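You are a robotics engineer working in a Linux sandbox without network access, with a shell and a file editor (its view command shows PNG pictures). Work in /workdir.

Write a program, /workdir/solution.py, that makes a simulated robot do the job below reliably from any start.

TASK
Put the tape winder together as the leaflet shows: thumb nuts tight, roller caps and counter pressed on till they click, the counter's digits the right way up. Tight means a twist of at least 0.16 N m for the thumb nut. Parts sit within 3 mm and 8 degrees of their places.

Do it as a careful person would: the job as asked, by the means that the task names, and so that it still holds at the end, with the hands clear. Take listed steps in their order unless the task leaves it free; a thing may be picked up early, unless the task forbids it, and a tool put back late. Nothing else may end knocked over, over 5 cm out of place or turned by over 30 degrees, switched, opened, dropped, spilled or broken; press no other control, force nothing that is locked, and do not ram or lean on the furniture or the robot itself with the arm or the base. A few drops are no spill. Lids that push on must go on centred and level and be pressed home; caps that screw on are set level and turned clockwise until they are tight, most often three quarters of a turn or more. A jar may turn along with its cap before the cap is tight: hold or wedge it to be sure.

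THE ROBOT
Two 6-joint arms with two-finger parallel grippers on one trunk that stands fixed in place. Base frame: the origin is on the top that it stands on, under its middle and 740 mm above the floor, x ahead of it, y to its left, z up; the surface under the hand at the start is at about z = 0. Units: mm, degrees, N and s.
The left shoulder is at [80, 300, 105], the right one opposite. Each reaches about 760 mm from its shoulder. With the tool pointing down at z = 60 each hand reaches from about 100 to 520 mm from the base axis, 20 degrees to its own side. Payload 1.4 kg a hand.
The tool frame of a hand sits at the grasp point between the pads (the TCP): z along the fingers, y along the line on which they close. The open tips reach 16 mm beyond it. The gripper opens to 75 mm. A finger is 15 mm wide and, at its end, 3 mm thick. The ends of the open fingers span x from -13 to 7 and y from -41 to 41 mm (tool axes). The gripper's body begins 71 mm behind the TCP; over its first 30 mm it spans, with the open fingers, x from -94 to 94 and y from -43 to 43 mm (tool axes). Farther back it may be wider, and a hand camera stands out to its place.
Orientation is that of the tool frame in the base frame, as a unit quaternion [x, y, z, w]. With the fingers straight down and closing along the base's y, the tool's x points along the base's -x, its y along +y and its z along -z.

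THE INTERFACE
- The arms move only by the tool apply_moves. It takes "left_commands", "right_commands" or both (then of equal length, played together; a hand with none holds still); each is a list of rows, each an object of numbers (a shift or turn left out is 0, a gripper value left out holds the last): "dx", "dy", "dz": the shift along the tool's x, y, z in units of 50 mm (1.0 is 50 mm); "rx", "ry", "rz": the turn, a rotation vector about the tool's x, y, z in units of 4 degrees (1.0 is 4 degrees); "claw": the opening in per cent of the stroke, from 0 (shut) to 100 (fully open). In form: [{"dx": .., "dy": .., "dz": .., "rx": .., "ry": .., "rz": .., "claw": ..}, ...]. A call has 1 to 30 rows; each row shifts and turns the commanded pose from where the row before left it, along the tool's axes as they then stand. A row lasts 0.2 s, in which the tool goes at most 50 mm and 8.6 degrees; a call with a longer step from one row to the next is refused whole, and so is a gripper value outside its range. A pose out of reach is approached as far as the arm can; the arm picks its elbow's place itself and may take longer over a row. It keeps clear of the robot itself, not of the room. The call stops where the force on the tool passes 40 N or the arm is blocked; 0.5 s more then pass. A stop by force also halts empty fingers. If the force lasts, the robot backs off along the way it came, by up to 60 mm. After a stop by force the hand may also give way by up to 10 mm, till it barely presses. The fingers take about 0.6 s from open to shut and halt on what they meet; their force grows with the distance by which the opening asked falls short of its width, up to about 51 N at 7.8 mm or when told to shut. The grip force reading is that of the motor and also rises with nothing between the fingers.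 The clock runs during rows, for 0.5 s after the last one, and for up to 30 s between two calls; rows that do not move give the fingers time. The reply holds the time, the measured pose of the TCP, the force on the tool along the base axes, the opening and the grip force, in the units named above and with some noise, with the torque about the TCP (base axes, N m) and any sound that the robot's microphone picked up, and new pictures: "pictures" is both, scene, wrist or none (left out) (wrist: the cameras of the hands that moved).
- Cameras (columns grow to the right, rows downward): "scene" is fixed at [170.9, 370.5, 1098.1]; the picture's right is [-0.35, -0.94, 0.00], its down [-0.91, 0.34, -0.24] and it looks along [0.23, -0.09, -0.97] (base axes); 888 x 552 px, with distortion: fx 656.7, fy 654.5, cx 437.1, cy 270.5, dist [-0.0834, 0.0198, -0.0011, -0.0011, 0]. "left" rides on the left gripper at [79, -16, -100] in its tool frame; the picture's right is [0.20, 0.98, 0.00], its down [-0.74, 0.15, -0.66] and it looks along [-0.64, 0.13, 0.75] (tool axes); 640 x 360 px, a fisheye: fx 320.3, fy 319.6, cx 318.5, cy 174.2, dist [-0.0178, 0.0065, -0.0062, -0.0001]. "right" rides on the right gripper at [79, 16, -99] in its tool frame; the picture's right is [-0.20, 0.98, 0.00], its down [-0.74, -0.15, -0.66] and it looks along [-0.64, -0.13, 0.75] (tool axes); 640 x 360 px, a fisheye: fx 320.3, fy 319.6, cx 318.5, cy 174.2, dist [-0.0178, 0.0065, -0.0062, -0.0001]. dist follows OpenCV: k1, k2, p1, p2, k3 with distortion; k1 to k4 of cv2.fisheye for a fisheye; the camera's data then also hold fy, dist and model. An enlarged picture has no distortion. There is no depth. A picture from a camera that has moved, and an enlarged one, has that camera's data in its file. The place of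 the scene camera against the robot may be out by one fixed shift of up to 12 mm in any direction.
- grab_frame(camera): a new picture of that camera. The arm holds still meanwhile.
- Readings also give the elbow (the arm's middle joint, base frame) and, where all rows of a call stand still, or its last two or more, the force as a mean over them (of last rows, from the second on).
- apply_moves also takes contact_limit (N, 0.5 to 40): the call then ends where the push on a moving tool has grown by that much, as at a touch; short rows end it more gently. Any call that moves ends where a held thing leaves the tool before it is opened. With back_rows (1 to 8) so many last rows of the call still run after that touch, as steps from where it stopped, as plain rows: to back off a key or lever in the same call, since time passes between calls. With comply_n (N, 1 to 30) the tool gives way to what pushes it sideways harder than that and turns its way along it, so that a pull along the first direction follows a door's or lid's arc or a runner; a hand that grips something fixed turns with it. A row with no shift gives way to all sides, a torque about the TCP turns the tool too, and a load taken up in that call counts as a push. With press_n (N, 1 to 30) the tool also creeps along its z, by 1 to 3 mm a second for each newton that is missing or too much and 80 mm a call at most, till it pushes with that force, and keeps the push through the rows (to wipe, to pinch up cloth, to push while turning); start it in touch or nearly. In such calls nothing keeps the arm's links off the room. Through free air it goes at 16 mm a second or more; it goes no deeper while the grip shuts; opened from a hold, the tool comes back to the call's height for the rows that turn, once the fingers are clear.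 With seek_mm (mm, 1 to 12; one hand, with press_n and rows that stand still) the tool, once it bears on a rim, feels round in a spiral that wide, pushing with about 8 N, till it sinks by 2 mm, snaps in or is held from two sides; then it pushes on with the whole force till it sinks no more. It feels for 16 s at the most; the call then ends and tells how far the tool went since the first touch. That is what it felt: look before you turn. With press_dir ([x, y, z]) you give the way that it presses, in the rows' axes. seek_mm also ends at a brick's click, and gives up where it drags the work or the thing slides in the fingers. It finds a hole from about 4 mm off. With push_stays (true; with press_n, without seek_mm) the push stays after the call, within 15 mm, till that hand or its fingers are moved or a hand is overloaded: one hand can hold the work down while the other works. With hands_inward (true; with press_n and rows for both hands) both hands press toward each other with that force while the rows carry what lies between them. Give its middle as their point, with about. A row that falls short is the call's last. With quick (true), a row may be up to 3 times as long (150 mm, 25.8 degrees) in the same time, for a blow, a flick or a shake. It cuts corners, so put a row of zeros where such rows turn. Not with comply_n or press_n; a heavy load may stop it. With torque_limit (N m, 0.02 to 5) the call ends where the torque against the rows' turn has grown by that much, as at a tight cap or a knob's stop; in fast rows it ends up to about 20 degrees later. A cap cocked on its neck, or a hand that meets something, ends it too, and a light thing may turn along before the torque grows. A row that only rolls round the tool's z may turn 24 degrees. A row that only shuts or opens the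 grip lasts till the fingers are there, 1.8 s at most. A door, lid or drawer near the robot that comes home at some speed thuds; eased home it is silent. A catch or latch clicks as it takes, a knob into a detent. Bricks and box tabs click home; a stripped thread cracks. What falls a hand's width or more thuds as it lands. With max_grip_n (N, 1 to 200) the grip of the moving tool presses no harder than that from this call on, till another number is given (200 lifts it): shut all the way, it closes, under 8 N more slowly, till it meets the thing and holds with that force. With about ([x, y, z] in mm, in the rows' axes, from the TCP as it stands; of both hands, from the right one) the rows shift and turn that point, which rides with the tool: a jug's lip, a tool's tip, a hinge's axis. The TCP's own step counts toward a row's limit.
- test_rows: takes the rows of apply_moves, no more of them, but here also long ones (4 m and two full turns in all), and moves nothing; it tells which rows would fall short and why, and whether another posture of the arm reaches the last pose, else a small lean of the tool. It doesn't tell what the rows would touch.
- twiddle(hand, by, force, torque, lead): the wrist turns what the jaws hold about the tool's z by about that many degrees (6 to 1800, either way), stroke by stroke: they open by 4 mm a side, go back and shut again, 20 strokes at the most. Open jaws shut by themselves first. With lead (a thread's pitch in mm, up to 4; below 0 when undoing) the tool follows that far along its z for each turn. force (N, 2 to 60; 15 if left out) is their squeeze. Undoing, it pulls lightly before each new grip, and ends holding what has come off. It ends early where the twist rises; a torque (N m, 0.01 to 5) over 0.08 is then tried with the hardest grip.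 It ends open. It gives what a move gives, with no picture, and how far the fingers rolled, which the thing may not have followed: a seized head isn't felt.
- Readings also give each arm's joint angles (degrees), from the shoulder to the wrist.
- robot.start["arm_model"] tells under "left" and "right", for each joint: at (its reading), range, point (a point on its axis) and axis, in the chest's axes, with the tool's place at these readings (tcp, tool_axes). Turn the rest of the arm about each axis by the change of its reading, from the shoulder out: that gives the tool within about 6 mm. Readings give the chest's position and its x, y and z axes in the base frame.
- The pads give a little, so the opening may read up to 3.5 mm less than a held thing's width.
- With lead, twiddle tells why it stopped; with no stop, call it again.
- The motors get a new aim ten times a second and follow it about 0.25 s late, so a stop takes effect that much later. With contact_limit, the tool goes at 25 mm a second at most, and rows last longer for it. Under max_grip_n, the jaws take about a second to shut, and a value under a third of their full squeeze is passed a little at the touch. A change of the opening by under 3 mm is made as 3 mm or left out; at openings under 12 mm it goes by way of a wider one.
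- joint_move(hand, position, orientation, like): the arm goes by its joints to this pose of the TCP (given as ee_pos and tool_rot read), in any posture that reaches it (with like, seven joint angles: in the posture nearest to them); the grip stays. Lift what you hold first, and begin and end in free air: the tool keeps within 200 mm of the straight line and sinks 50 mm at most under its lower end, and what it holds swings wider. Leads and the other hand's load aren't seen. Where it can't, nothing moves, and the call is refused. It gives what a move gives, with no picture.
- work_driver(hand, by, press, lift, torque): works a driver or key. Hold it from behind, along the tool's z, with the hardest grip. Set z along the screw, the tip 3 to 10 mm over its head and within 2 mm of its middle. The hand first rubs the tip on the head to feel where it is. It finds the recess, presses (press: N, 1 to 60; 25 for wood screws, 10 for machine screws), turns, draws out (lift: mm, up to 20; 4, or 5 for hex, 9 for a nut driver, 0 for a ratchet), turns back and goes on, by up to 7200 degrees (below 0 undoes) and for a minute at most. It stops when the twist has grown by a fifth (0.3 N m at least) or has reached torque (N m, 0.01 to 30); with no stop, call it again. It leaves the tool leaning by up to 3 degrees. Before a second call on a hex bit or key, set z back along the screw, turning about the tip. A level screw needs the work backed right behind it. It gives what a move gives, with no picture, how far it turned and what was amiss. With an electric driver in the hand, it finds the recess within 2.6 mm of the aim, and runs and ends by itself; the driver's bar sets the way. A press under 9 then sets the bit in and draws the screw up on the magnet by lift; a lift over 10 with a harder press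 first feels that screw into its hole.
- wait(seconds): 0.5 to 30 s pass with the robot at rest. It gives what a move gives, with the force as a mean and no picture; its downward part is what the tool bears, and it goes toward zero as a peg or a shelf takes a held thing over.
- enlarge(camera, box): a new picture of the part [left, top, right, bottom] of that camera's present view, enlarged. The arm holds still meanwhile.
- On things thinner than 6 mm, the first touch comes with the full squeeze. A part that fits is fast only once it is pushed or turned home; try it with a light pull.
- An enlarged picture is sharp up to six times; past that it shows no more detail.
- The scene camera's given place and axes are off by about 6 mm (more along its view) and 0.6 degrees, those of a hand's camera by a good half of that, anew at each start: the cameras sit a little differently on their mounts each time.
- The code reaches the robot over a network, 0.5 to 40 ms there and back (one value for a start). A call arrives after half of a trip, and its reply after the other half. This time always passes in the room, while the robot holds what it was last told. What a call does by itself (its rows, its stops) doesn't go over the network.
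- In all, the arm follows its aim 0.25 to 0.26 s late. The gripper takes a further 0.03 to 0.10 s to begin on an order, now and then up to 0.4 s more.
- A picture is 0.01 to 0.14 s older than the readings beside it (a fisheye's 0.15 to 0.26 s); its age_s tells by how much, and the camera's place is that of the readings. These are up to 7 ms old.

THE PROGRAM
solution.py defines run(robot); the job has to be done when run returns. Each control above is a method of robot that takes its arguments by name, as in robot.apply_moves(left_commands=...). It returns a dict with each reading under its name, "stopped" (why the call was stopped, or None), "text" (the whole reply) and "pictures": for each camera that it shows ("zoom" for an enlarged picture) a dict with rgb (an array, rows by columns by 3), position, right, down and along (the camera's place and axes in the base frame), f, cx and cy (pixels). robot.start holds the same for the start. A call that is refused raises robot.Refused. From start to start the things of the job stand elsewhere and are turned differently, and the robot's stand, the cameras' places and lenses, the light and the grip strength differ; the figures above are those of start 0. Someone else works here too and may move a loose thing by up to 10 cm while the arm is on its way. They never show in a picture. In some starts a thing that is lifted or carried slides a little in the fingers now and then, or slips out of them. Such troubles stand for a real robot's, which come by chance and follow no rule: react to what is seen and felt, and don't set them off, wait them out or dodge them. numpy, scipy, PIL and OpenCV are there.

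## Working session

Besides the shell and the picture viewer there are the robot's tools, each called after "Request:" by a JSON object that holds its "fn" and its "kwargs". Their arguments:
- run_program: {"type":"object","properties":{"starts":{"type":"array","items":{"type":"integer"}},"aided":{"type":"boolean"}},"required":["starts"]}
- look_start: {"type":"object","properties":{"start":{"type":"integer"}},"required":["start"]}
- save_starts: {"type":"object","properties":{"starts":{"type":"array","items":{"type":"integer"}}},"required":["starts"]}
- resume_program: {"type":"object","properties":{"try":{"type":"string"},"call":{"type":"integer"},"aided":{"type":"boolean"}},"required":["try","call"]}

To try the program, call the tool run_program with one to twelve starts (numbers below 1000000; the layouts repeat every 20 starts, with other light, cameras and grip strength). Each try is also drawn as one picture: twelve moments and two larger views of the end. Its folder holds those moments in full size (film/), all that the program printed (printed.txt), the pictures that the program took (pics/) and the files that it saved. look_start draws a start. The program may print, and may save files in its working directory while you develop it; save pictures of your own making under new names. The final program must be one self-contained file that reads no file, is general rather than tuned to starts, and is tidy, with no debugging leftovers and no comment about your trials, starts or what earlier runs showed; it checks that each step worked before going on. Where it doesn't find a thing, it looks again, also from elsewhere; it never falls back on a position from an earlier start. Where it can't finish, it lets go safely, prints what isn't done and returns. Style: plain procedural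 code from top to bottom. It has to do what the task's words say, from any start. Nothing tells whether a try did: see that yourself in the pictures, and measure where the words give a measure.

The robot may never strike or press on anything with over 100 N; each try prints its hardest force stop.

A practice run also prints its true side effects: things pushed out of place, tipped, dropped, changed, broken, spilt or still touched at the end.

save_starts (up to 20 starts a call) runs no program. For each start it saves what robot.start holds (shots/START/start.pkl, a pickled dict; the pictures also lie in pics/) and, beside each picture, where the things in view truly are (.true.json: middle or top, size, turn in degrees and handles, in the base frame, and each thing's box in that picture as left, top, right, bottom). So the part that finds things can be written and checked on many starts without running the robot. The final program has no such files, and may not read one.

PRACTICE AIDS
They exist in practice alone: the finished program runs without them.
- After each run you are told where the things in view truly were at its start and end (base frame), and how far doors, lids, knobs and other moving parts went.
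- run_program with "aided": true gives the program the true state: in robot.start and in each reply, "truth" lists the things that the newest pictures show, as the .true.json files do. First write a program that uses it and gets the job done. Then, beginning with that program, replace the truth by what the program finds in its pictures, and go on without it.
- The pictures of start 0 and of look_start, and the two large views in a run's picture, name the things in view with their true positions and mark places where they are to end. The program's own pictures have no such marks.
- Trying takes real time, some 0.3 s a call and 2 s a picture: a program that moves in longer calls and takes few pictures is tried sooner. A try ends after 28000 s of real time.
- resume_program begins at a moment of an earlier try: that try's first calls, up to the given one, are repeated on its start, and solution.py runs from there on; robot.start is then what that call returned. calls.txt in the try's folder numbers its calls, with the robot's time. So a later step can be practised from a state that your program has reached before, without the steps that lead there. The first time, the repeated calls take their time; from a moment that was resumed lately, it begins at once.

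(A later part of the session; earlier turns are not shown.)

Request:
{"fn": "resume_program", "kwargs": {"try": "039_start25", "call": 961}}

```text
start 25: the program ran to its end; ended at 2188 s after 141 calls; force stops 0; side effects: none; picture: runs/041_start25/film.png
truly, at the start (base frame, mm): winder base middle [445.0, 289.0, 34.0], turned -134.0 degrees; lower flange middle [778.0, 445.0, 14.0], turned -135.0 degrees; lower flange middle [693.0, 361.0, 14.0], turned -135.0 degrees; full roll middle [701.0, 539.0, 14.0], turned -135.0 degrees; upper flange middle [375.0, 42.0, 12.0], turned -135.0 degrees; empty core middle [647.0, 484.0, 14.0], turned -135.0 degrees; crank flange middle [290.0, -42.0, 12.0], turned -135.0 degrees; guide roller middle [331.0, 120.0, 16.0], turned -135.0 degrees; guide roller middle [293.0, 82.0, 16.0], turned -135.0 degrees; guide roller middle [255.0, 44.0, 16.0], turned -135.0 degrees; thumb nut middle [170.0, 47.0, 13.0], turned 135.0 degrees; thumb nut middle [214.0, 3.0, 13.0], turned 135.0 degrees; roller cap middle [287.0, 164.0, 11.0], turned 135.0 degrees; roller cap middle [249.0, 126.0, 11.0], turned 135.0 degrees; roller cap middle [211.0, 88.0, 11.0], turned 135.0 degrees; counter middle [595.0, 433.0, 23.0], turned -135.0 degrees
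truly, at the end (base frame, mm): winder base middle [444.0, 289.0, 34.0], turned -134.0 degrees; lower flange middle [399.0, 214.0, 28.0], turned -149.0 degrees; lower flange middle [519.0, 338.0, 28.0], turned -143.0 degrees; full roll middle [519.0, 338.0, 31.0], turned 159.0 degrees; upper flange middle [519.0, 338.0, 49.0], turned -91.0 degrees; empty core middle [399.0, 215.0, 31.0], turned 101.0 degrees; crank flange middle [399.0, 214.0, 49.0], turned -138.0 degrees; guide roller middle [330.0, 309.0, 12.0], turned 171.0 degrees; guide roller middle [446.0, 374.0, 30.0], turned -87.0 degrees; guide roller middle [415.0, 317.0, 30.0], turned -77.0 degrees; thumb nut middle [519.0, 337.0, 67.0], turned -169.0 degrees; thumb nut middle [399.0, 214.0, 67.0], turned -178.0 degrees; roller cap middle [359.0, 286.0, 50.0], turned 161.0 degrees; roller cap middle [446.0, 374.0, 50.0], turned 164.0 degrees; roller cap middle [416.0, 317.0, 50.0], turned -165.0 degrees; counter middle [466.0, 269.0, 33.0], turned -134.0 degrees
```

```bash
cd /workdir; ./LL 041_start25 0 2000 120 | grep -v "\] base \|knob gap" | head -40
```

```text
[966] crank 46.94 0.83
[966] knob -14.33 28 [(9.39), (9.47), (9.63), (9.46), (9.39), (9.41)]
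[976] knob miss [ 0.13 -1.07 -1.17] [2.4, -2.0, -0.1]
[983] crank 1.31 0.82
[987] crank 1.15 0.83
[987] knob 0.65 28 [(24.99), (25.12), (25.03), (24.91), (24.88), (24.91)]
[997] knob miss [-0.75 0.5 -1.66] [2.8, -1.5, -0.2]
[1004] crank -56.75 0.81
[1008] crank -56.73 0.8
[1008] knob -14.31 28 [(19.15), (19.21), (19.32), (19.30), (19.20), (19.15)]
[1018] knob miss [-0.69 -0.11 -1.34] [-2.3, 1.6, -0.6]
[1025] crank -13.55 0.78
[1025] knob 15.72 28 [(23.11), (23.13), (23.25), (23.25), (23.13), (23.11)]
[1033] knob miss [-1.01 -0.48 -1.35] [-2.5, 1.8, -1.5]
[1040] crank -8.33 0.79
[1040] knob 15.69 28 [(20.99), (21.05), (21.15), (21.16), (21.06), (21.00)]
[1048] knob miss [-0.78 -0.12 -1.85] [-1.0, 2.3, -3.3]
[1055] crank -7.11 0.82
[1055] knob 15.78 28 [(20.45), (20.50), (20.59), (20.61), (20.52), (20.46)]
[1063] knob miss [-1.14 -1.75 -1.34] [-0.3, 0.8, -0.3]
[1070] crank -6.65 0.78
[1070] knob 15.71 28 [(20.46), (20.52), (20.60), (20.61), (20.53), (20.47)]
[1078] knob miss [-1. -0.36 -1.15] [-0.6, 2.6, -1.9]
[1085] crank -7.33 0.8
[1085] knob 15.73 28 [(20.64), (20.70), (20.78), (20.79), (20.70), (20.64)]
[1093] knob miss [-0.12 -0.33 -1.14] [-0.4, 2.2, -0.8]
[1100] crank -3.7 0.81
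[1102] real s 558.94 sim t 2188.3
```

```bash
cd /workdir; ls; ls runs | tail -8; ls runs/041_start25 | head -30; wc -l src/*.py
```

```text
L
LL
b.sh
dev
pics
runs
shots
solution.py
src
src_v1
src_v2
src_v3
start0
038_start7
039_start21
039_start22
039_start25
039_start39
040_start25
041_start25
off
calls.txt
film
film.png
log.pkl
log.txt
pics
printed.txt
solution.py
v0000_c966.jpg
v0001_c966.jpg
v0002_c966.jpg
v0003_c966.jpg
v0004_c966.jpg
v0005_c971.jpg
v0006_c983.jpg
v0007_c983.jpg
v0008_c983.jpg
v0009_c983.jpg
v0010_c983.jpg
v0011_c987.jpg
v0012_c987.jpg
v0013_c987.jpg
v0014_c987.jpg
v0015_c987.jpg
v0016_c992.jpg
v0017_c1004.jpg
v0018_c1004.jpg
v0019_c1004.jpg
v0020_c1004.jpg
v0021_c1004.jpg
    57 src/dbg.py
   364 src/p1.py
   375 src/p2.py
   159 src/p3.py
   205 src/p4.py
   147 src/p5.py
   334 src/p6.py
    82 src/p7.py
   201 src/p8.py
     4 src/t0.py
     8 src/t1.py
    27 src/t10.py
    22 src/t11.py
     7 src/t12.py
    17 src/t13.py
    28 src/t14.py
    10 src/t15.py
    15 src/t2.py
    34 src/t3.py
    24 src/t4.py
    27 src/t5.py
    21 src/t6.py
    25 src/t7.py
    27 src/t8.py
    15 src/t9.py
  2235 total
```

```bash
cd /workdir; cat src/p1.py src/p2.py
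```

```text
"""Puts the tape winder together with the left arm, guided by its hand camera.

Poses are 4x4 matrices in the robot's base frame; lengths are in mm, angles in degrees.
"""
from functools import lru_cache
from types import SimpleNamespace

import cv2
import numpy as np
from scipy.optimize import least_squares
from scipy.spatial import ConvexHull
from scipy.spatial.transform import Rotation

S = SimpleNamespace()


class Trouble(Exception):
    """A step did not work."""


class Stop(Trouble):
    """The robot ended a move early."""


def note(*words):
    pass


# ---------------------------------------------------------------- poses

def shift(x, y, z):
    T = np.eye(4)
    T[:3, 3] = x, y, z
    return T


def turn(axis, angle):
    c, s = np.cos(np.radians(angle)), np.sin(np.radians(angle))
    i, j = (axis + 1) % 3, (axis + 2) % 3
    T = np.eye(4)
    T[i, i], T[i, j], T[j, i], T[j, j] = c, -s, s, c
    return T


def twist(x):
    T = shift(*x[:3])
    T[:3, :3] = cv2.Rodrigues(np.radians(np.array(x[3:], float)))[0]
    return T


def untwist(T):
    return np.r_[T[:3, 3], Rotation.from_matrix(T[:3, :3]).as_rotvec(degrees=True)]


def inv(T):
    return np.linalg.inv(T)


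def apply(T, points):
    return np.asarray(points, float) @ T[:3, :3].T + T[:3, 3]


def wrap(angle):
    return (angle + 180) % 360 - 180


def angle_between(A, B):
    return np.linalg.norm(untwist(inv(A) @ B)[3:])


def heading(v):
    return np.degrees(np.arctan2(v[1], v[0]))


def lean(T):
    return np.degrees(np.arccos(np.clip(T[2, 2], -1, 1)))


def upright(T):
    return shift(*T[:3, 3]) @ turn(2, heading(T[:3, 0]))


def apart(A, B):
    return np.hypot(*(A[:2, 3] - B[:2, 3]))


# ---------------------------------------------------------------- the arm's model

SHOULDER = np.array([60, 300, 105.1])
DOWN = np.diag([-1.0, 1, -1, 1])
JOINT_ZERO = np.array([0, 0, 90, 90, 90, 0])
JOINT_LOW = np.array([-140, -80, 24, -80, 10, -112])
JOINT_HIGH = np.array([140, 110, 168, 79, 170, 112])
LINKS = [shift(*SHOULDER), shift(20, 0, 0), shift(0, 0, 264), shift(245, 0, 60), shift(0, 0, -74), np.eye(4)]
AXES = [(2, -1), (1, 1), (1, 1), (1, 1), (0, 1), (2, 1)]
FLANGE_TO_TOOL = shift(-44, 0, -166.3) @ DOWN
CAMERA_CORNERS = [(x, y, z) for x, z in ((95, -84), (63, -113), (111, -103), (79, -132)) for y in (-42, 10)]
BODY_CORNERS = [(x, y, z) for x in (-94, 10) for y in (-45, 45) for z in (-71, -130)]
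MASSES = [(1, 1.4, (0, 0, 132)), (2, 1.0, (122, 0, 30)), (2, 0.6, (245, 0, 60)), (5, 1.2, (-6, 0, -46))]


def link_poses(q):
    T, poses = np.eye(4), []
    for link, (axis, sign), angle in zip(LINKS, AXES, q - JOINT_ZERO):
        T = T @ link @ turn(axis, sign * angle)
        poses.append(T)
    return poses


def forward(q):
    return link_poses(q)[-1] @ FLANGE_TO_TOOL


def inverse(T):
    """The joint angles for a pose of the tool, or None if it is too far."""
    wrist = T @ inv(FLANGE_TO_TOOL)
    q1 = -heading(wrist[:3, 3] - SHOULDER)
    wrist = turn(2, q1) @ shift(*-SHOULDER) @ wrist
    pitch = np.degrees(np.arctan2(wrist[0, 2], wrist[2, 2]))
    q5 = np.degrees(np.arcsin(np.clip(-wrist[1, 2], -1, 1)))
    q6 = np.degrees(np.arctan2(wrist[1, 0], wrist[1, 1]))
    x, _, z = wrist[:3, 3] - (20, 0, 0) + 74 * turn(1, pitch)[:3, 2]
    span, upper, fore = np.hypot(x, z), 264, np.hypot(245, 60)
    if not 50 < span < upper + fore:
        return None
    q2 = np.degrees(np.arctan2(x, z) - np.arccos((upper**2 + span**2 - fore**2) / (2 * upper * span)))
    q3 = 180 - np.degrees(np.arccos((upper**2 + fore**2 - span**2) / (2 * upper * fore)) + np.arctan2(245, 60))
    return np.array([q1, q2, q3, pitch - q2 - q3, q5, q6]) + JOINT_ZERO


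def joint_torques(q, pushes):
    """The torques (N m) on the joints from forces (N) at points on the links."""
    poses, torques = link_poses(q), np.zeros(6)
    axes = np.array([sign * T[:3, axis] for T, (axis, sign) in zip(poses, AXES)])
    origins = np.array([T[:3, 3] for T in poses])
    for link, force, point in pushes:
        moments = np.cross(apply(poses[link], point) - origins, force) / 1000
        torques[:link + 1] += (moments * axes).sum(1)[:link + 1]
    return torques


def weights(q):
    return joint_torques(q, [(link, (0, 0, -9.81 * mass), point) for link, mass, point in MASSES])


def true_pose(q):
    """Where the tool truly is at these joint readings."""
    return forward(q + S.offset + S.flex * weights(q))


def readings_for(T):
    """The joint readings at which the tool is truly at T, or None if that would stretch the elbow, bend the wrist to
    its stop or bring the camera too near the arm's own foot."""
    q = inverse(T)
    if q is None or (q < JOINT_LOW).any() or (q > JOINT_HIGH).any():
        return None
    q = q - S.offset - S.flex * weights(q - S.offset - S.flex * weights(q))
    clear = all(radius(corner) > (102 if corner[2] < 45 else 64) or corner[2] > 170
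                for corner in apply(forward(q), CAMERA_CORNERS))
    return q if clear and q[2] > JOINT_LOW[2] + 3 and q[3] < JOINT_HIGH[3] + 2 else None


def hand_pose(point, yaw, tilt, side=0):
    """The tool at a point, facing along yaw, with its fingers tilted that way from straight down."""
    return shift(*point) @ turn(2, yaw) @ turn(0, side) @ turn(1, -tilt) @ DOWN


def bearing(point):
    return heading(point[:2] - SHOULDER[:2])


def radius(point):
    return np.hypot(*(point[:2] - SHOULDER[:2]))


def polar(angle, distance, z):
    return np.array([SHOULDER[0] + distance * np.cos(np.radians(angle)),
                     SHOULDER[1] + distance * np.sin(np.radians(angle)), z])


# ---------------------------------------------------------------- shapes

def ring(x, y, z, r):
    """Points along an edge, each with the edge's direction."""
    count = int(np.clip(4 * r, 16, 72))
    a = np.arange(count) * 2 * np.pi / count
    return np.c_[x + r * np.cos(a), y + r * np.sin(a), np.full(count, z), -np.sin(a), np.cos(a), np.zeros(count)]


def line(p, q, count):
    p, q = np.array(p, float), np.array(q, float)
    along = (np.arange(count)[:, None] + 1) / (count + 1)
    return np.c_[p + along * (q - p), np.tile((q - p) / np.linalg.norm(q - p), (count, 1))]


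def rectangle(x, y, z, half_x, half_y, count):
    c = [(x + i * half_x, y + j * half_y, z) for i, j in ((-1, -1), (1, -1), (1, 1), (-1, 1))]
    return np.vstack([line(c[i - 1], c[i], count) for i in range(4)])


def solid(points):
    """The planes round the convex hull of the points."""
    return np.unique(ConvexHull(points).equations.round(5), axis=0)


def box(x, y, half_x, half_y, z0, z1):
    return solid([(x + i * half_x, y + j * half_y, z) for i in (-1, 1) for j in (-1, 1) for z in (z0, z1)])


def shape(edges=(), rods=(), solids=()):
    """A shape has sharp edges, round rods whose outline depends on the view, and solids that hide things."""
    return SimpleNamespace(edges=list(edges), rods=list(rods), solids=list(solids))


def rod(p, q, r, count):
    return np.c_[line(p, q, count), np.full(count, r)]


def post(x, y, r, z0, z1):
    return rod((x, y, z0), (x, y, z1), r, int(min(z1 - z0, 16)))


def turned(profile, x=0, y=0, skip=None):
    """A round shape from the (radius, height) corners of its profile, from the bottom up."""
    form = shape([ring(x, y, z, r) for i, (r, z) in enumerate(profile) if i != skip])
    a = np.arange(20) * np.pi / 10
    for (r0, z0), (r1, z1) in zip(profile, profile[1:]):
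        if z1 > z0:
            form.solids.append(solid([(x + r * np.cos(t), y + r * np.sin(t), z)
                                      for r, z in ((r0, z0), (r1, z1)) for t in a]))
        if r0 == r1 and z1 > z0 + 4:
            form.rods.append(post(x, y, r0, z0, z1))
    return form


def rounded_box(half_x, half_y, height, r, count):
    corners = np.array([(i * (half_x - r), j * (half_y - r), z) for i in (-1, 1) for j in (-1, 1) for z in (r, height - r)])
    ways = np.array([(i, j, k) for i in (-1, 0, 1) for j in (-1, 0, 1) for k in (-1, 0, 1) if i or j or k])
    ways = ways / np.linalg.norm(ways, axis=1, keepdims=True)
    planes = np.c_[ways, -(corners @ ways.T).max(0) - r]
    rods = [rod(p, q, r, count) for p in corners for q in corners if (q >= p).all() and (q - p > 15).sum() == (q > p).sum() == 1]
    return shape([], rods, [planes])


def outline(form, eye):
    """All edges of a shape, with the sides of its rods as seen from the eye."""
    edges = list(form.edges)
    if form.rods:
        points, along, r = np.hsplit(np.vstack(form.rods), [3, 6])
        to_eye = np.cross(np.cross(along, eye - points), along)
        distance = np.maximum(np.linalg.norm(to_eye, axis=1, keepdims=True), r)
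        aside = np.cross(along, to_eye) * np.sqrt(1 - (r / distance)**2)
        edges += [np.c_[points + r / distance * (to_eye * r / distance + side * aside), along] for side in (-1, 1)]
    return np.vstack(edges)


def outer_points(form):
    return outline(form, np.array([600, 400, 800]))[:, :3]


def hidden(points, eye, solids, grow):
    """Which points lie behind one of the solids, grown by a margin, as seen from the eye."""
    result = np.zeros(len(points), bool)
    for planes in solids:
        a = points @ planes[:, :3].T + planes[:, 3] - grow
        b = planes[:, :3] @ eye + planes[:, 3] - grow
        t = a / np.where(a == b, 1e-9, a - b)
        enter = np.where(a > 0, np.where(b > 0, 2, t), 0).max(1)
        leave = np.where(b > 0, t, 1).min(1)
        result |= leave > enter
    return result


def distance_to(points, solids):
    """A lower bound of each point's distance from the solids."""
    return np.min([(points @ planes[:, :3].T + planes[:, 3]).max(1) for planes in solids], axis=0)


SPINDLES = [(-86, 20), (86, 20)]
PINS = [(-62, -58), (0, -40), (62, -58)]
SOCKET = (0, 31)
KNOB = (37, 0)


def base_shape():
    form = rounded_box(135, 80, 14, 2.7, 36)
    for x, y in SPINDLES:
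        form.edges += [ring(x, y, 17.1, 13.85), ring(x, y, 57.5, 5), ring(x, y, 67.1, 3)]
        form.rods += [post(x, y, 5, 19, 56), post(x, y, 4, 60, 66)]
        form.solids += turned([(5, 14), (5, 57.5), (4, 57.5), (4, 66.5)], x, y).solids
    for x, y in PINS:
        form.edges += [ring(x, y, 17.1, 6.9), ring(x, y, 51.9, 1.8)]
        form.rods += [post(x, y, 3, 19, 41), post(x, y, 3, 42, 50.5)]
        form.solids += turned([(3, 14), (3, 51)], x, y).solids
    for z in (14, 21.85):
        form.edges += [rectangle(*SOCKET, z, 24.55, 20.85, 10), rectangle(*SOCKET, z, 20.5, 16.8, 10)]
    for side in (-1, 1):
        form.solids += [box(side * 22.5, SOCKET[1], 2, 20.85, 13, 21.85),
                        box(0, SOCKET[1] + side * 18.8, 24.5, 2.05, 13, 21.85)]
    return form


@lru_cache(64)
def finger_shape(gap):
    """The two fingers in the tool's frame."""
    corners = np.array([(7, 0, 16), (7.25, 2.8, 17.2), (7.5, 7.7, -11.1), (7.7, 25, -53), (-5.8, 0, 16),
                        (-43.6, 1.8, -27.6), (-5.8, 2.8, 17.2), (-30, 7.7, -11.1), (7.5, 1, -11.1),
                        (7.7, 3, -53), (-62, 3, -53), (-62, 25, -53), (-30, 1, -11.1)])
    form = shape()
    for side in (-1, 1):
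        c = corners * (1, side, 1) + (0, side * gap / 2, 0)
        form.edges += [line(c[1], c[2], 14), line(c[2], c[3], 16), line(c[0], c[1], 3)]
        if gap > (30 if side > 0 else 60):
            form.edges += [line(c[4], c[5], 16), line(c[0], c[4], 6)]
        form.solids += [solid(c[[0, 1, 2, 4, 6, 7, 8, 12]]), solid(c[[2, 3, 5, 7, 8, 9, 10, 11, 12]])]
    return form


def counter_shape():
    form = rounded_box(20, 16, 34.1, 2.3, 20)
    form.edges += [rectangle(0, -6.5, 34.2, 17.1, 7.5, 16), ring(10.1, 8.5, 34.1, 4.1)]
    form.solids += turned([(4.1, 33), (4.1, 36.5)], 10.1, 8.5).solids
    return form


def flange_shape(height):
    return turned([(5.4, 0), (45, 0), (45, 3), (12, 3), (12, height), (5.4, height)])


def crank_shape():
    form, knob = flange_shape(16), turned([(5, 3), (5, 14), (3, 16)], *KNOB)
    return shape(form.edges + knob.edges, form.rods + knob.rods, form.solids + knob.solids)


def kind(form, reach, height, grip_z, squeeze, colour, patch, leans, keyed=False):
    """A kind of part: how far it spreads and how high it is, at what height and how hard the fingertips take it,
    its colour at a patch of points on its upper side, how far it may lean after a fall, and whether it matters which
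    way it faces."""
    return SimpleNamespace(form=form, reach=reach, height=height, grip_z=grip_z, squeeze=squeeze,
                           colour=np.array(colour, float), patch=patch[:, :3], leans=leans, keyed=keyed)


KINDS = {
    'counter': kind(counter_shape(), 26, 37, 14, 40, (150, 150, 148), rectangle(-6, 9, 33, 9, 3, 5),
                    (18, 90, 180), True),
    'lower flange': kind(flange_shape(20), 45, 20, 6.5, 30, (155, 155, 150), ring(0, 0, 3, 38), (8, 16, 26)),
    'full roll': kind(turned([(12.65, 0), (29, 0), (29, 20), (14.55, 20), (12.65, 20)]), 29, 20, 6, 20, (42, 42, 42),
                      ring(0, 0, 20, 23), (12, 25, 90)),
    'empty core': kind(turned([(12.6, 0), (17, 0), (17, 20), (12.6, 20)]), 17, 20, 5, 10, (165, 115, 70), ring(0, 0, 19, 15),
                       (22, 90)),
    'upper flange': kind(flange_shape(16), 45, 16, 5.5, 30, (35, 70, 150), ring(0, 0, 3, 30), (8, 16, 26)),
    'crank flange': kind(crank_shape(), 45, 16, 5.5, 30, (160, 35, 30), ring(0, 0, 3, 26), (8, 16, 26), True),
    'thumb nut': kind(turned([(4, 0), (8.2, 0), (8.2, 6.9), (15, 6.9), (15, 16), (13, 18)]), 15, 18, 6, 20, (48, 48, 48),
                      ring(0, 0, 16, 9), (22, 45, 90, 180)),
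    'guide roller': kind(turned([(3.43, 0), (10, 0), (10, 24), (3.43, 24)]), 10, 24, 7, 20, (205, 205, 195), ring(0, 0, 23, 7),
                         (45, 90)),
    'roller cap': kind(turned([(3, 0.63), (7.8, 0.63), (8, 1.5), (8, 12), (6, 14)], skip=2), 8, 14, 3, 35, (205, 170, 35),
                       ring(0, 0, 13, 4), (45, 90, 180)),
}
BASE = base_shape()
PLATE_COLOUR, TRAY_COLOURS = np.array([72.0, 105, 85]), np.array([(67.0, 98, 114), (146, 148, 108)])
TRAY_FLOOR, RIM_HEIGHT, PLATE_HEIGHT = 4, 12, 14
THREAD_PITCH, TIGHT = 1.25, 0.4


# ---------------------------------------------------------------- moving

FRICTION = np.array([0.3, 0.6, 0.55, 0.55, 0.45, 0.4])
BACKLASH = np.array([0.17, 0.09, 0.02, 0.02, 0.07, 0.05])
STIFFNESS = np.array([1.4, 1.4, 1.4, 0.175, 0.175, 0.175])
RUN_UP = np.array([0.6, 0.6, 0, 1.1, 0, 0])
ROW_UNITS = np.repeat([50, 4], 3)
ROW_GRAIN = np.repeat([0.1, 0.02], 3)
DETOURS = sorted(((inward, tilt) for inward in range(-150, 300, 10) for tilt in range(0, 57, 4)),
                 key=lambda detour: abs(detour[0]) + 6 * detour[1])
HAND_SOLIDS = [solid(CAMERA_CORNERS), solid(BODY_CORNERS), box(40, -16, 40, 12, -130, -105)]


def take_in(reply):
    """Keeps a reply's readings, less the backlash that the motors have taken up."""
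    q = np.delete(reply['left_joint angles'], 2)
    finer = forward(q)
    finer[:3, 3] = reply['left_ee_pos']
    if q[2] > 35:
        q = inverse(finer)
    S.q = q if S.aim is None else q - BACKLASH * np.clip((S.aim - q) / FRICTION, -1, 1)
< truncated lines 387-412 >
...ach' in S.reply['text']:
            S.aim = S.q
            anchor()
            raise Trouble('the arm fell short')


def steer(goals, step=25, pause=True, push=None, **options):
    """Takes the joints through the goals, leading each by its friction, and by what it needs for the fingertips to
    push with a force."""
    aims, last = [], S.q
    for goal in goals:
        ways, last = goal - last, goal
        aim = goal + (FRICTION + BACKLASH) * np.clip(ways / 0.25, -1, 1)
        aims += [aim if push is None else aim + lead_for(goal, push, (0, 0, 16))] * (1 + pause)
    command(aims + aims[-1:] * (not pause), step, **options)


def anchor():
    """Gives the commanded pose anew, since rows are relative and stops shift it."""
    T = forward(S.aim)
    try:
        take_in(S.robot.joint_move(hand='left', position=T[:3, 3].tolist(), like=np.insert(S.aim, 2, 0).tolist(),
                                   orientation=Rotation.from_matrix(T[:3, :3]).as_quat().tolist()))
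        S.command = T
    except S.robot.Refused:
        note('REFUSED')
        pass


def lead_for(q, force, point):
    """How far the soft joints must be led for a point of the tool to push with a force."""
    return joint_torques(q, [(5, force, apply(FLANGE_TO_TOOL, point))]) / STIFFNESS


def set_claw(gap, force=200):
    """Opens or shuts the fingers to a gap."""
    row = {'claw': float(np.clip(gap / 75 * 100, 0, 100))}
    take_in(S.robot.apply_moves(left_commands=[row, {'dx': 0}], max_grip_n=force))


def need(T):
    q = readings_for(T)
    if q is None:
        raise Trouble('a place is out of reach')
    return q


def room_between(T, points, solids, thing):
    """How far a body at T, given by its outer points and its solids, stays from a thing."""
    to_thing = inv(thing.pose) @ T
    return min(distance_to(apply(to_thing, points), thing.form.solids).min(),
               distance_to(apply(inv(to_thing), outer_points(thing.form)[::2]), solids).min())


def headroom(points):
    """How far points stay above the trays' rims or, well away from the trays, above the table and what lies flat on it."""
    bare = len(S.trays) == 2 and all(np.abs(apply(inv(T), points)[:, :2]).max(1).min() > 145 for T in S.trays.values())
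    return points[:, 2].min() - (4 if bare else RIM_HEIGHT)


def clearance(T, gap, but=None):
    """How far the hand at T stays from the table and from the known things. The fingers, whose place is known
    better, may come closer."""
    corners, fingers = np.array(CAMERA_CORNERS + BODY_CORNERS), finger_shape(round(gap))
    room = headroom(apply(T, corners))
    for thing in S.things:
        if thing is not S.held and thing is not but:
            if apart(thing.pose, T) < thing.reach + 190:
                room = min(room, room_between(T, corners, HAND_SOLIDS, thing))
            if apart(thing.pose, T) < thing.reach + 100:
                room = min(room, 3 * room_between(T, outer_points(fingers), fingers.solids, thing))
    return room


def way_clearance(T):
    """How far the hand at T and what it holds stay from everything."""
    room = clearance(T, S.gap)
    if S.held:
        pose, points = T @ S.grip, outer_points(S.held.form)[::2]
        room = min([room, headroom(apply(pose, points))] +
                   [room_between(pose, points, S.held.form.solids, thing) for thing in S.things
                    if thing is not S.held and apart(thing.pose, pose) < thing.reach + 90])
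    return room


def raised(T, z):
    """The readings for T lifted to a height, and drawn in or tilted as far as that needs."""
    angle, distance = bearing(T[:3, 3]), radius(T[:3, 3])
    attitude = turn(2, -angle) @ shift(*-T[:3, 3]) @ T
    for inward, tilt in DETOURS:
        place = shift(*polar(angle, distance - inward, max(z, T[2, 3])))
        q = readings_for(place @ turn(2, angle) @ turn(1, -tilt) @ attitude)
        if q is not None:
            return q
    raise Trouble('the hand cannot rise there')


def rise(height):
    steer([raised(S.tool, S.tool[2, 3] + z) for z in np.linspace(0, height, int(height / 15) + 2)[1:]], pause=False)


def travel(T):
    """Moves the tool through free air to about T, over whatever is in the way."""
    goal = need(T)
    margin = min(22, way_clearance(S.tool) - 1, way_clearance(T) - 1)
    for z in (None, 70, 90, 110, 130, 160, 200):
        stops = [S.q] + [raised(P, z) for P in (S.tool, T) if z and P[2, 3] < z] + [goal]
        way = [q for a, b in zip(stops, stops[1:]) for q in np.linspace(a, b, int(np.abs(b - a).max() / 2.5) + 2)[1:]]
        if all(way_clearance(true_pose(q)) > margin for q in way):
            break
    steer(stops[1:])
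    anchor()


# ---------------------------------------------------------------- seeing

def project(picture, points):
    """The pixels of points that are given in the base frame."""
    x, y, z = np.moveaxis(apply(picture.view, points), -1, 0)
    if picture.dist is None:
        scale = 1 / np.maximum(z, 1e-3)
    else:
        r = np.hypot(x, y) + 1e-9
        angle = np.arctan2(r, z)
        scale = angle * np.polyval(np.r_[picture.dist[::-1], 1], np.minimum(angle**2, 1.7)) / r
    return np.stack([picture.fx * x * scale + picture.cx, picture.fy * y * scale + picture.cy], -1)


def sample(image, pixels):
    flat = pixels.reshape(-1, 2).astype(np.float32)
    grid = np.resize(flat, (len(flat) // 1000 + 1, 1000, 2))
    values = cv2.remap(image, grid, None, cv2.INTER_LINEAR, borderMode=cv2.BORDER_REPLICATE)
    return values.reshape(-1, image.shape[2])[:len(flat)].reshape(pixels.shape[:-1] + (-1,))


def in_frame(picture, pixels, margin=4):
    return ((pixels > margin) & (pixels < np.array(picture.image.shape[1::-1]) - 1 - margin)).all(-1)


def place_camera(picture, tool):
    picture.tool = tool
    picture.view = inv(tool @ S.mount)
    picture.eye = (tool @ S.mount)[:3, 3]
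    return picture


def as_picture(data):
    picture = SimpleNamespace(image=cv2.GaussianBlur(data['rgb'].astype(np.float32), (0, 0), 0.7),
                              fx=data['f'], fy=data.get('fy', data['f']), cx=data['cx'], cy=data['cy'],
                              dist=data.get('dist'), q=S.q, fingers=finger_shape(round(S.gap, 1)))
    return place_camera(picture, S.tool)


def box_picture(left, top, right, bottom):
    return as_picture(S.robot.enlarge(camera='left', box=[float(left), float(top), float(right), float(bottom)])
                      ['pictures']['zoom'])


def wide_picture():
    return box_picture(110, 0, 530, 150)


def close_picture(points, margin=12):
    """An enlarged picture that shows these points."""
    pixels = project(place_camera(S.lens, S.tool), points)
    middle = np.clip((pixels.min(0) + pixels.max(0)) / 2, (60, 30), (580, 330))
    half = np.clip(np.abs(pixels - middle).max(0) + margin, 45, 190)
    return box_picture(*np.maximum(middle - half, 0), *np.minimum(middle + half, (640, 360)))


def past_fingers(picture, points, margin):
    to_tool = inv(picture.tool)
    return ~hidden(apply(to_tool, points), apply(to_tool, picture.eye), picture.fingers.solids, margin)


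def unhidden(picture, points, but=None):
    """Which points are hidden neither by the fingers nor by a known thing."""
    free = past_fingers(picture, points, 0.3 if but is S.held else 1.5)
    for thing in S.things:
        pose = picture.tool @ S.grip if thing is S.held else thing.pose
        if thing is not but and np.linalg.norm(pose[:3, 3] - points.mean(0)) < 300:
            free &= ~hidden(apply(inv(pose), points), apply(inv(pose), picture.eye), thing.form.solids, 1.0)
    return free


def visible_edges(picture, thing, T):
    """A thing's edges that can be seen when it is at T. The base's include some of the parts that sit on it."""
    eye = apply(inv(T), picture.eye)
    edges = outline(thing.form, eye)
    edges = edges[in_frame(picture, project(picture, apply(T, edges[:, :3])))]
    edges = edges[~hidden(edges[:, :3], eye, thing.form.solids, -0.3)]
    edges = edges[unhidden(picture, apply(T, edges[:, :3]), thing)] if len(edges) else edges
    for part in S.things if thing is S.base else []:
        if part.seat is not None:
            more = visible_edges(picture, part, part.pose)[::2]
            edges = np.vstack([edges, np.c_[apply(part.seat, more[:, :3]), more[:, 3:] @ part.seat[:3, :3].T]])
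    return edges


def edge_pixels(picture, T, edges):
    """The pixels of edge points, and the unit normals of the edges there."""
    pixels = project(picture, apply(T, edges[..., :3]))
    along = project(picture, apply(T, edges[..., :3] + 0.05 * edges[..., 3:])) - pixels
    along /= np.linalg.norm(along, axis=-1, keepdims=True) + 1e-12
    return pixels, along[..., ::-1] * (1, -1)


def steps_across(picture, pixels, normals, reach):
    """Where the picture has steps along each normal, and how clear they are."""
    offsets = np.arange(-reach - 1, reach + 1.01, 0.5)
    grid = pixels[:, None] + offsets[:, None] * normals[:, None]
    sideways = (normals[:, ::-1] * (-1, 1))[:, None]
    colours = sum(sample(picture.image, grid + k * sideways) for k in (-1.2, 0, 1.2)) / 3
    change = colours[:, 2:] - colours[:, :-2]
    size = np.sqrt(change.mean(2)**2 + 3 * change.var(2))
    before, here, after = size[:, :-2], size[:, 1:-1], size[:, 2:]
    where = offsets[2:-2] + 0.25 * (before - after) / np.minimum(before - 2 * here + after, -1e-6)
    contrast = here / (0.03 * colours.mean(2)[:, 2:-2] + 1.2)
    peak = (here > before) & (here >= after)
    return peak * where, peak * contrast**2 / (contrast**2 + 2) * np.sqrt(np.minimum(contrast, 9))


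def fit_edges(pictures, edges_of, expected, spread, reaches, T):
    """The pose near the expected one at which a shape's edges lie on the pictures' edges, and the share that do."""
    share = 0
    for reach in reaches:
        views = []
        for picture in pictures:
            edges = edges_of(picture, T)
            if len(edges):
                pixels, normals = edge_pixels(picture, T, edges)
                steps = steps_across(picture, pixels, normals, int(np.ceil(1.5 * reach)))
                views.append((picture, edges[:, :3], pixels, normals, *steps))
        if sum(len(view[1]) for view in views) < 12:
            return T, 0
        for turn_number in range(4):
            sigma = max(0.6 * reach * 0.8**turn_number, 0.6)
            H = np.diag(1 / np.square(spread))
            b = -H @ untwist(inv(expected) @ T)
            nudged = [T] + [T @ twist(0.01 * unit) for unit in np.eye(6)]
            hits = []
            for picture, points, pixels, normals, where, clear in views:
                across = np.array([((project(picture, apply(P, points)) - pixels) * normals).sum(1) for P in nudged])
                J = (across[1:] - across[0]).T / 0.01
                misses = where - across[0][:, None]
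                merit = clear * np.exp(-0.5 * (misses / sigma)**2)
                best = np.arange(len(points)), merit.argmax(1)
                weight = np.minimum(merit[best], 1) / (1 + (misses[best] / (0.6 * sigma))**2) / (2 * sigma**2)
                H += J.T @ (J * weight[:, None])
                b += J.T @ (weight * misses[best])
                hits.append((np.abs(misses[best]) < max(1.2, 0.6 * reach)) & (clear[best] > 0.4))
            T = T @ twist(np.linalg.solve(H, b))
            share = np.concatenate(hits).mean()
    return T, share


def swing_onto_edges(picture, thing, T, span):
    """Moves a pose across the view, by up to span degrees, to where its edges agree best with the picture."""
    edges = visible_edges(picture, thing, T)
    if not len(edges):
        return T
    normals = edge_pixels(picture, T, edges)[1]
    ticks = np.linspace(-span, span, 25)
    swings = [inv(picture.view) @ turn(0, a) @ turn(1, b) @ picture.view @ T for a in ticks for b in ticks]
    pixels = np.array([project(picture, apply(P, edges[:, :3])) for P in swings])
    blur = np.clip(0.55 * picture.fx * np.radians(span / 12), 1.2, 4)
    agreement = sample(edge_directions(picture.image, blur), pixels) * -doubled(*normals.T)
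    return swings[(agreement.sum(-1) * in_frame(picture, pixels)).sum(-1).argmax()]


def fit_thing(picture, thing, expected, spread, slack):
    """Fits a thing whose edges may lie up to slack mm from where they are expected. A doubtful fit is tried again
    from the best place within that slack."""
    distance = np.linalg.norm(picture.eye - expected[:3, 3])
    scale = picture.fx / distance

    def fit(start, slack):
        first, last = np.clip(slack * scale, 3, 45), max(2, 0.45 * scale)
        reaches = np.geomspace(first, last, 3 + int(first > 4 * last) + int(first > 8 * last))
        return fit_edges([picture], lambda picture, T: visible_edges(picture, thing, T), expected, spread, reaches, start)

    best = fit(expected, slack)
    if best[1] < 0.85:
        other = fit(swing_onto_edges(picture, thing, expected, np.degrees(1.5 * slack / distance)), 0.5 * slack)
        best = other if other[1] > best[1] + 0.03 else best
    return best


def edge_directions(image, blur):
    """The direction of the edge at each pixel, as the cosine and sine of twice its angle; zero where there is none."""
    image = cv2.GaussianBlur(image, (0, 0), blur)
    gx, gy = cv2.Sobel(image, -1, 1, 0) / 8, cv2.Sobel(image, -1, 0, 1) / 8
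    floor = 3 * ((0.02 * image.mean(2) + 1) / blur)**2
    doubled = np.dstack([(gy * gy - gx * gx).sum(2), (-2 * gx * gy).sum(2)])
    return doubled / ((gx * gx + gy * gy).sum(2) + floor)[..., None]


def doubled(x, y):
    return np.stack([x * x - y * y, 2 * x * y], -1)


def colour_gap(colours, wanted):
    """How unlike the wanted colour these are, with little weight on brightness; under 1 is alike."""
    ratio = np.log((colours * S.balance + 12) / (wanted + 12))
    return np.hypot(ratio.std(-1) / (0.15 + 0.15 * np.log(wanted + 12).std()), ratio.mean(-1) / 0.6)


def view_from_above(picture, middle, half, z, step):
    """The picture laid out on a level plane round a middle: the plane's points, their colours, and which are seen."""
    ticks = np.arange(-half, half, step)
    points = np.stack(np.broadcast_arrays(middle[0] + ticks[None], middle[1] + ticks[:, None], z), -1)
    pixels = project(picture, points)
    return points, sample(picture.image, pixels), in_frame(picture, pixels)


def middle_of_view(picture):
    ray = inv(picture.view)[:3, :3] @ (0, -0.4, 1)
    return picture.eye - ray * picture.eye[2] / ray[2]


def correlate(image, points, values, step):
    """For each cell, the mean of the image at the points round it, times their values."""
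    cells = np.round(points[:, :2] / step).astype(int)
    half = np.abs(cells).max()
    kernel = np.zeros((2 * half + 1, 2 * half + 1), np.float32)
    np.add.at(kernel, (cells[:, 1] + half, cells[:, 0] + half), values / len(cells))
    return cv2.filter2D(image.astype(np.float32), -1, kernel, borderType=cv2.BORDER_CONSTANT)
```

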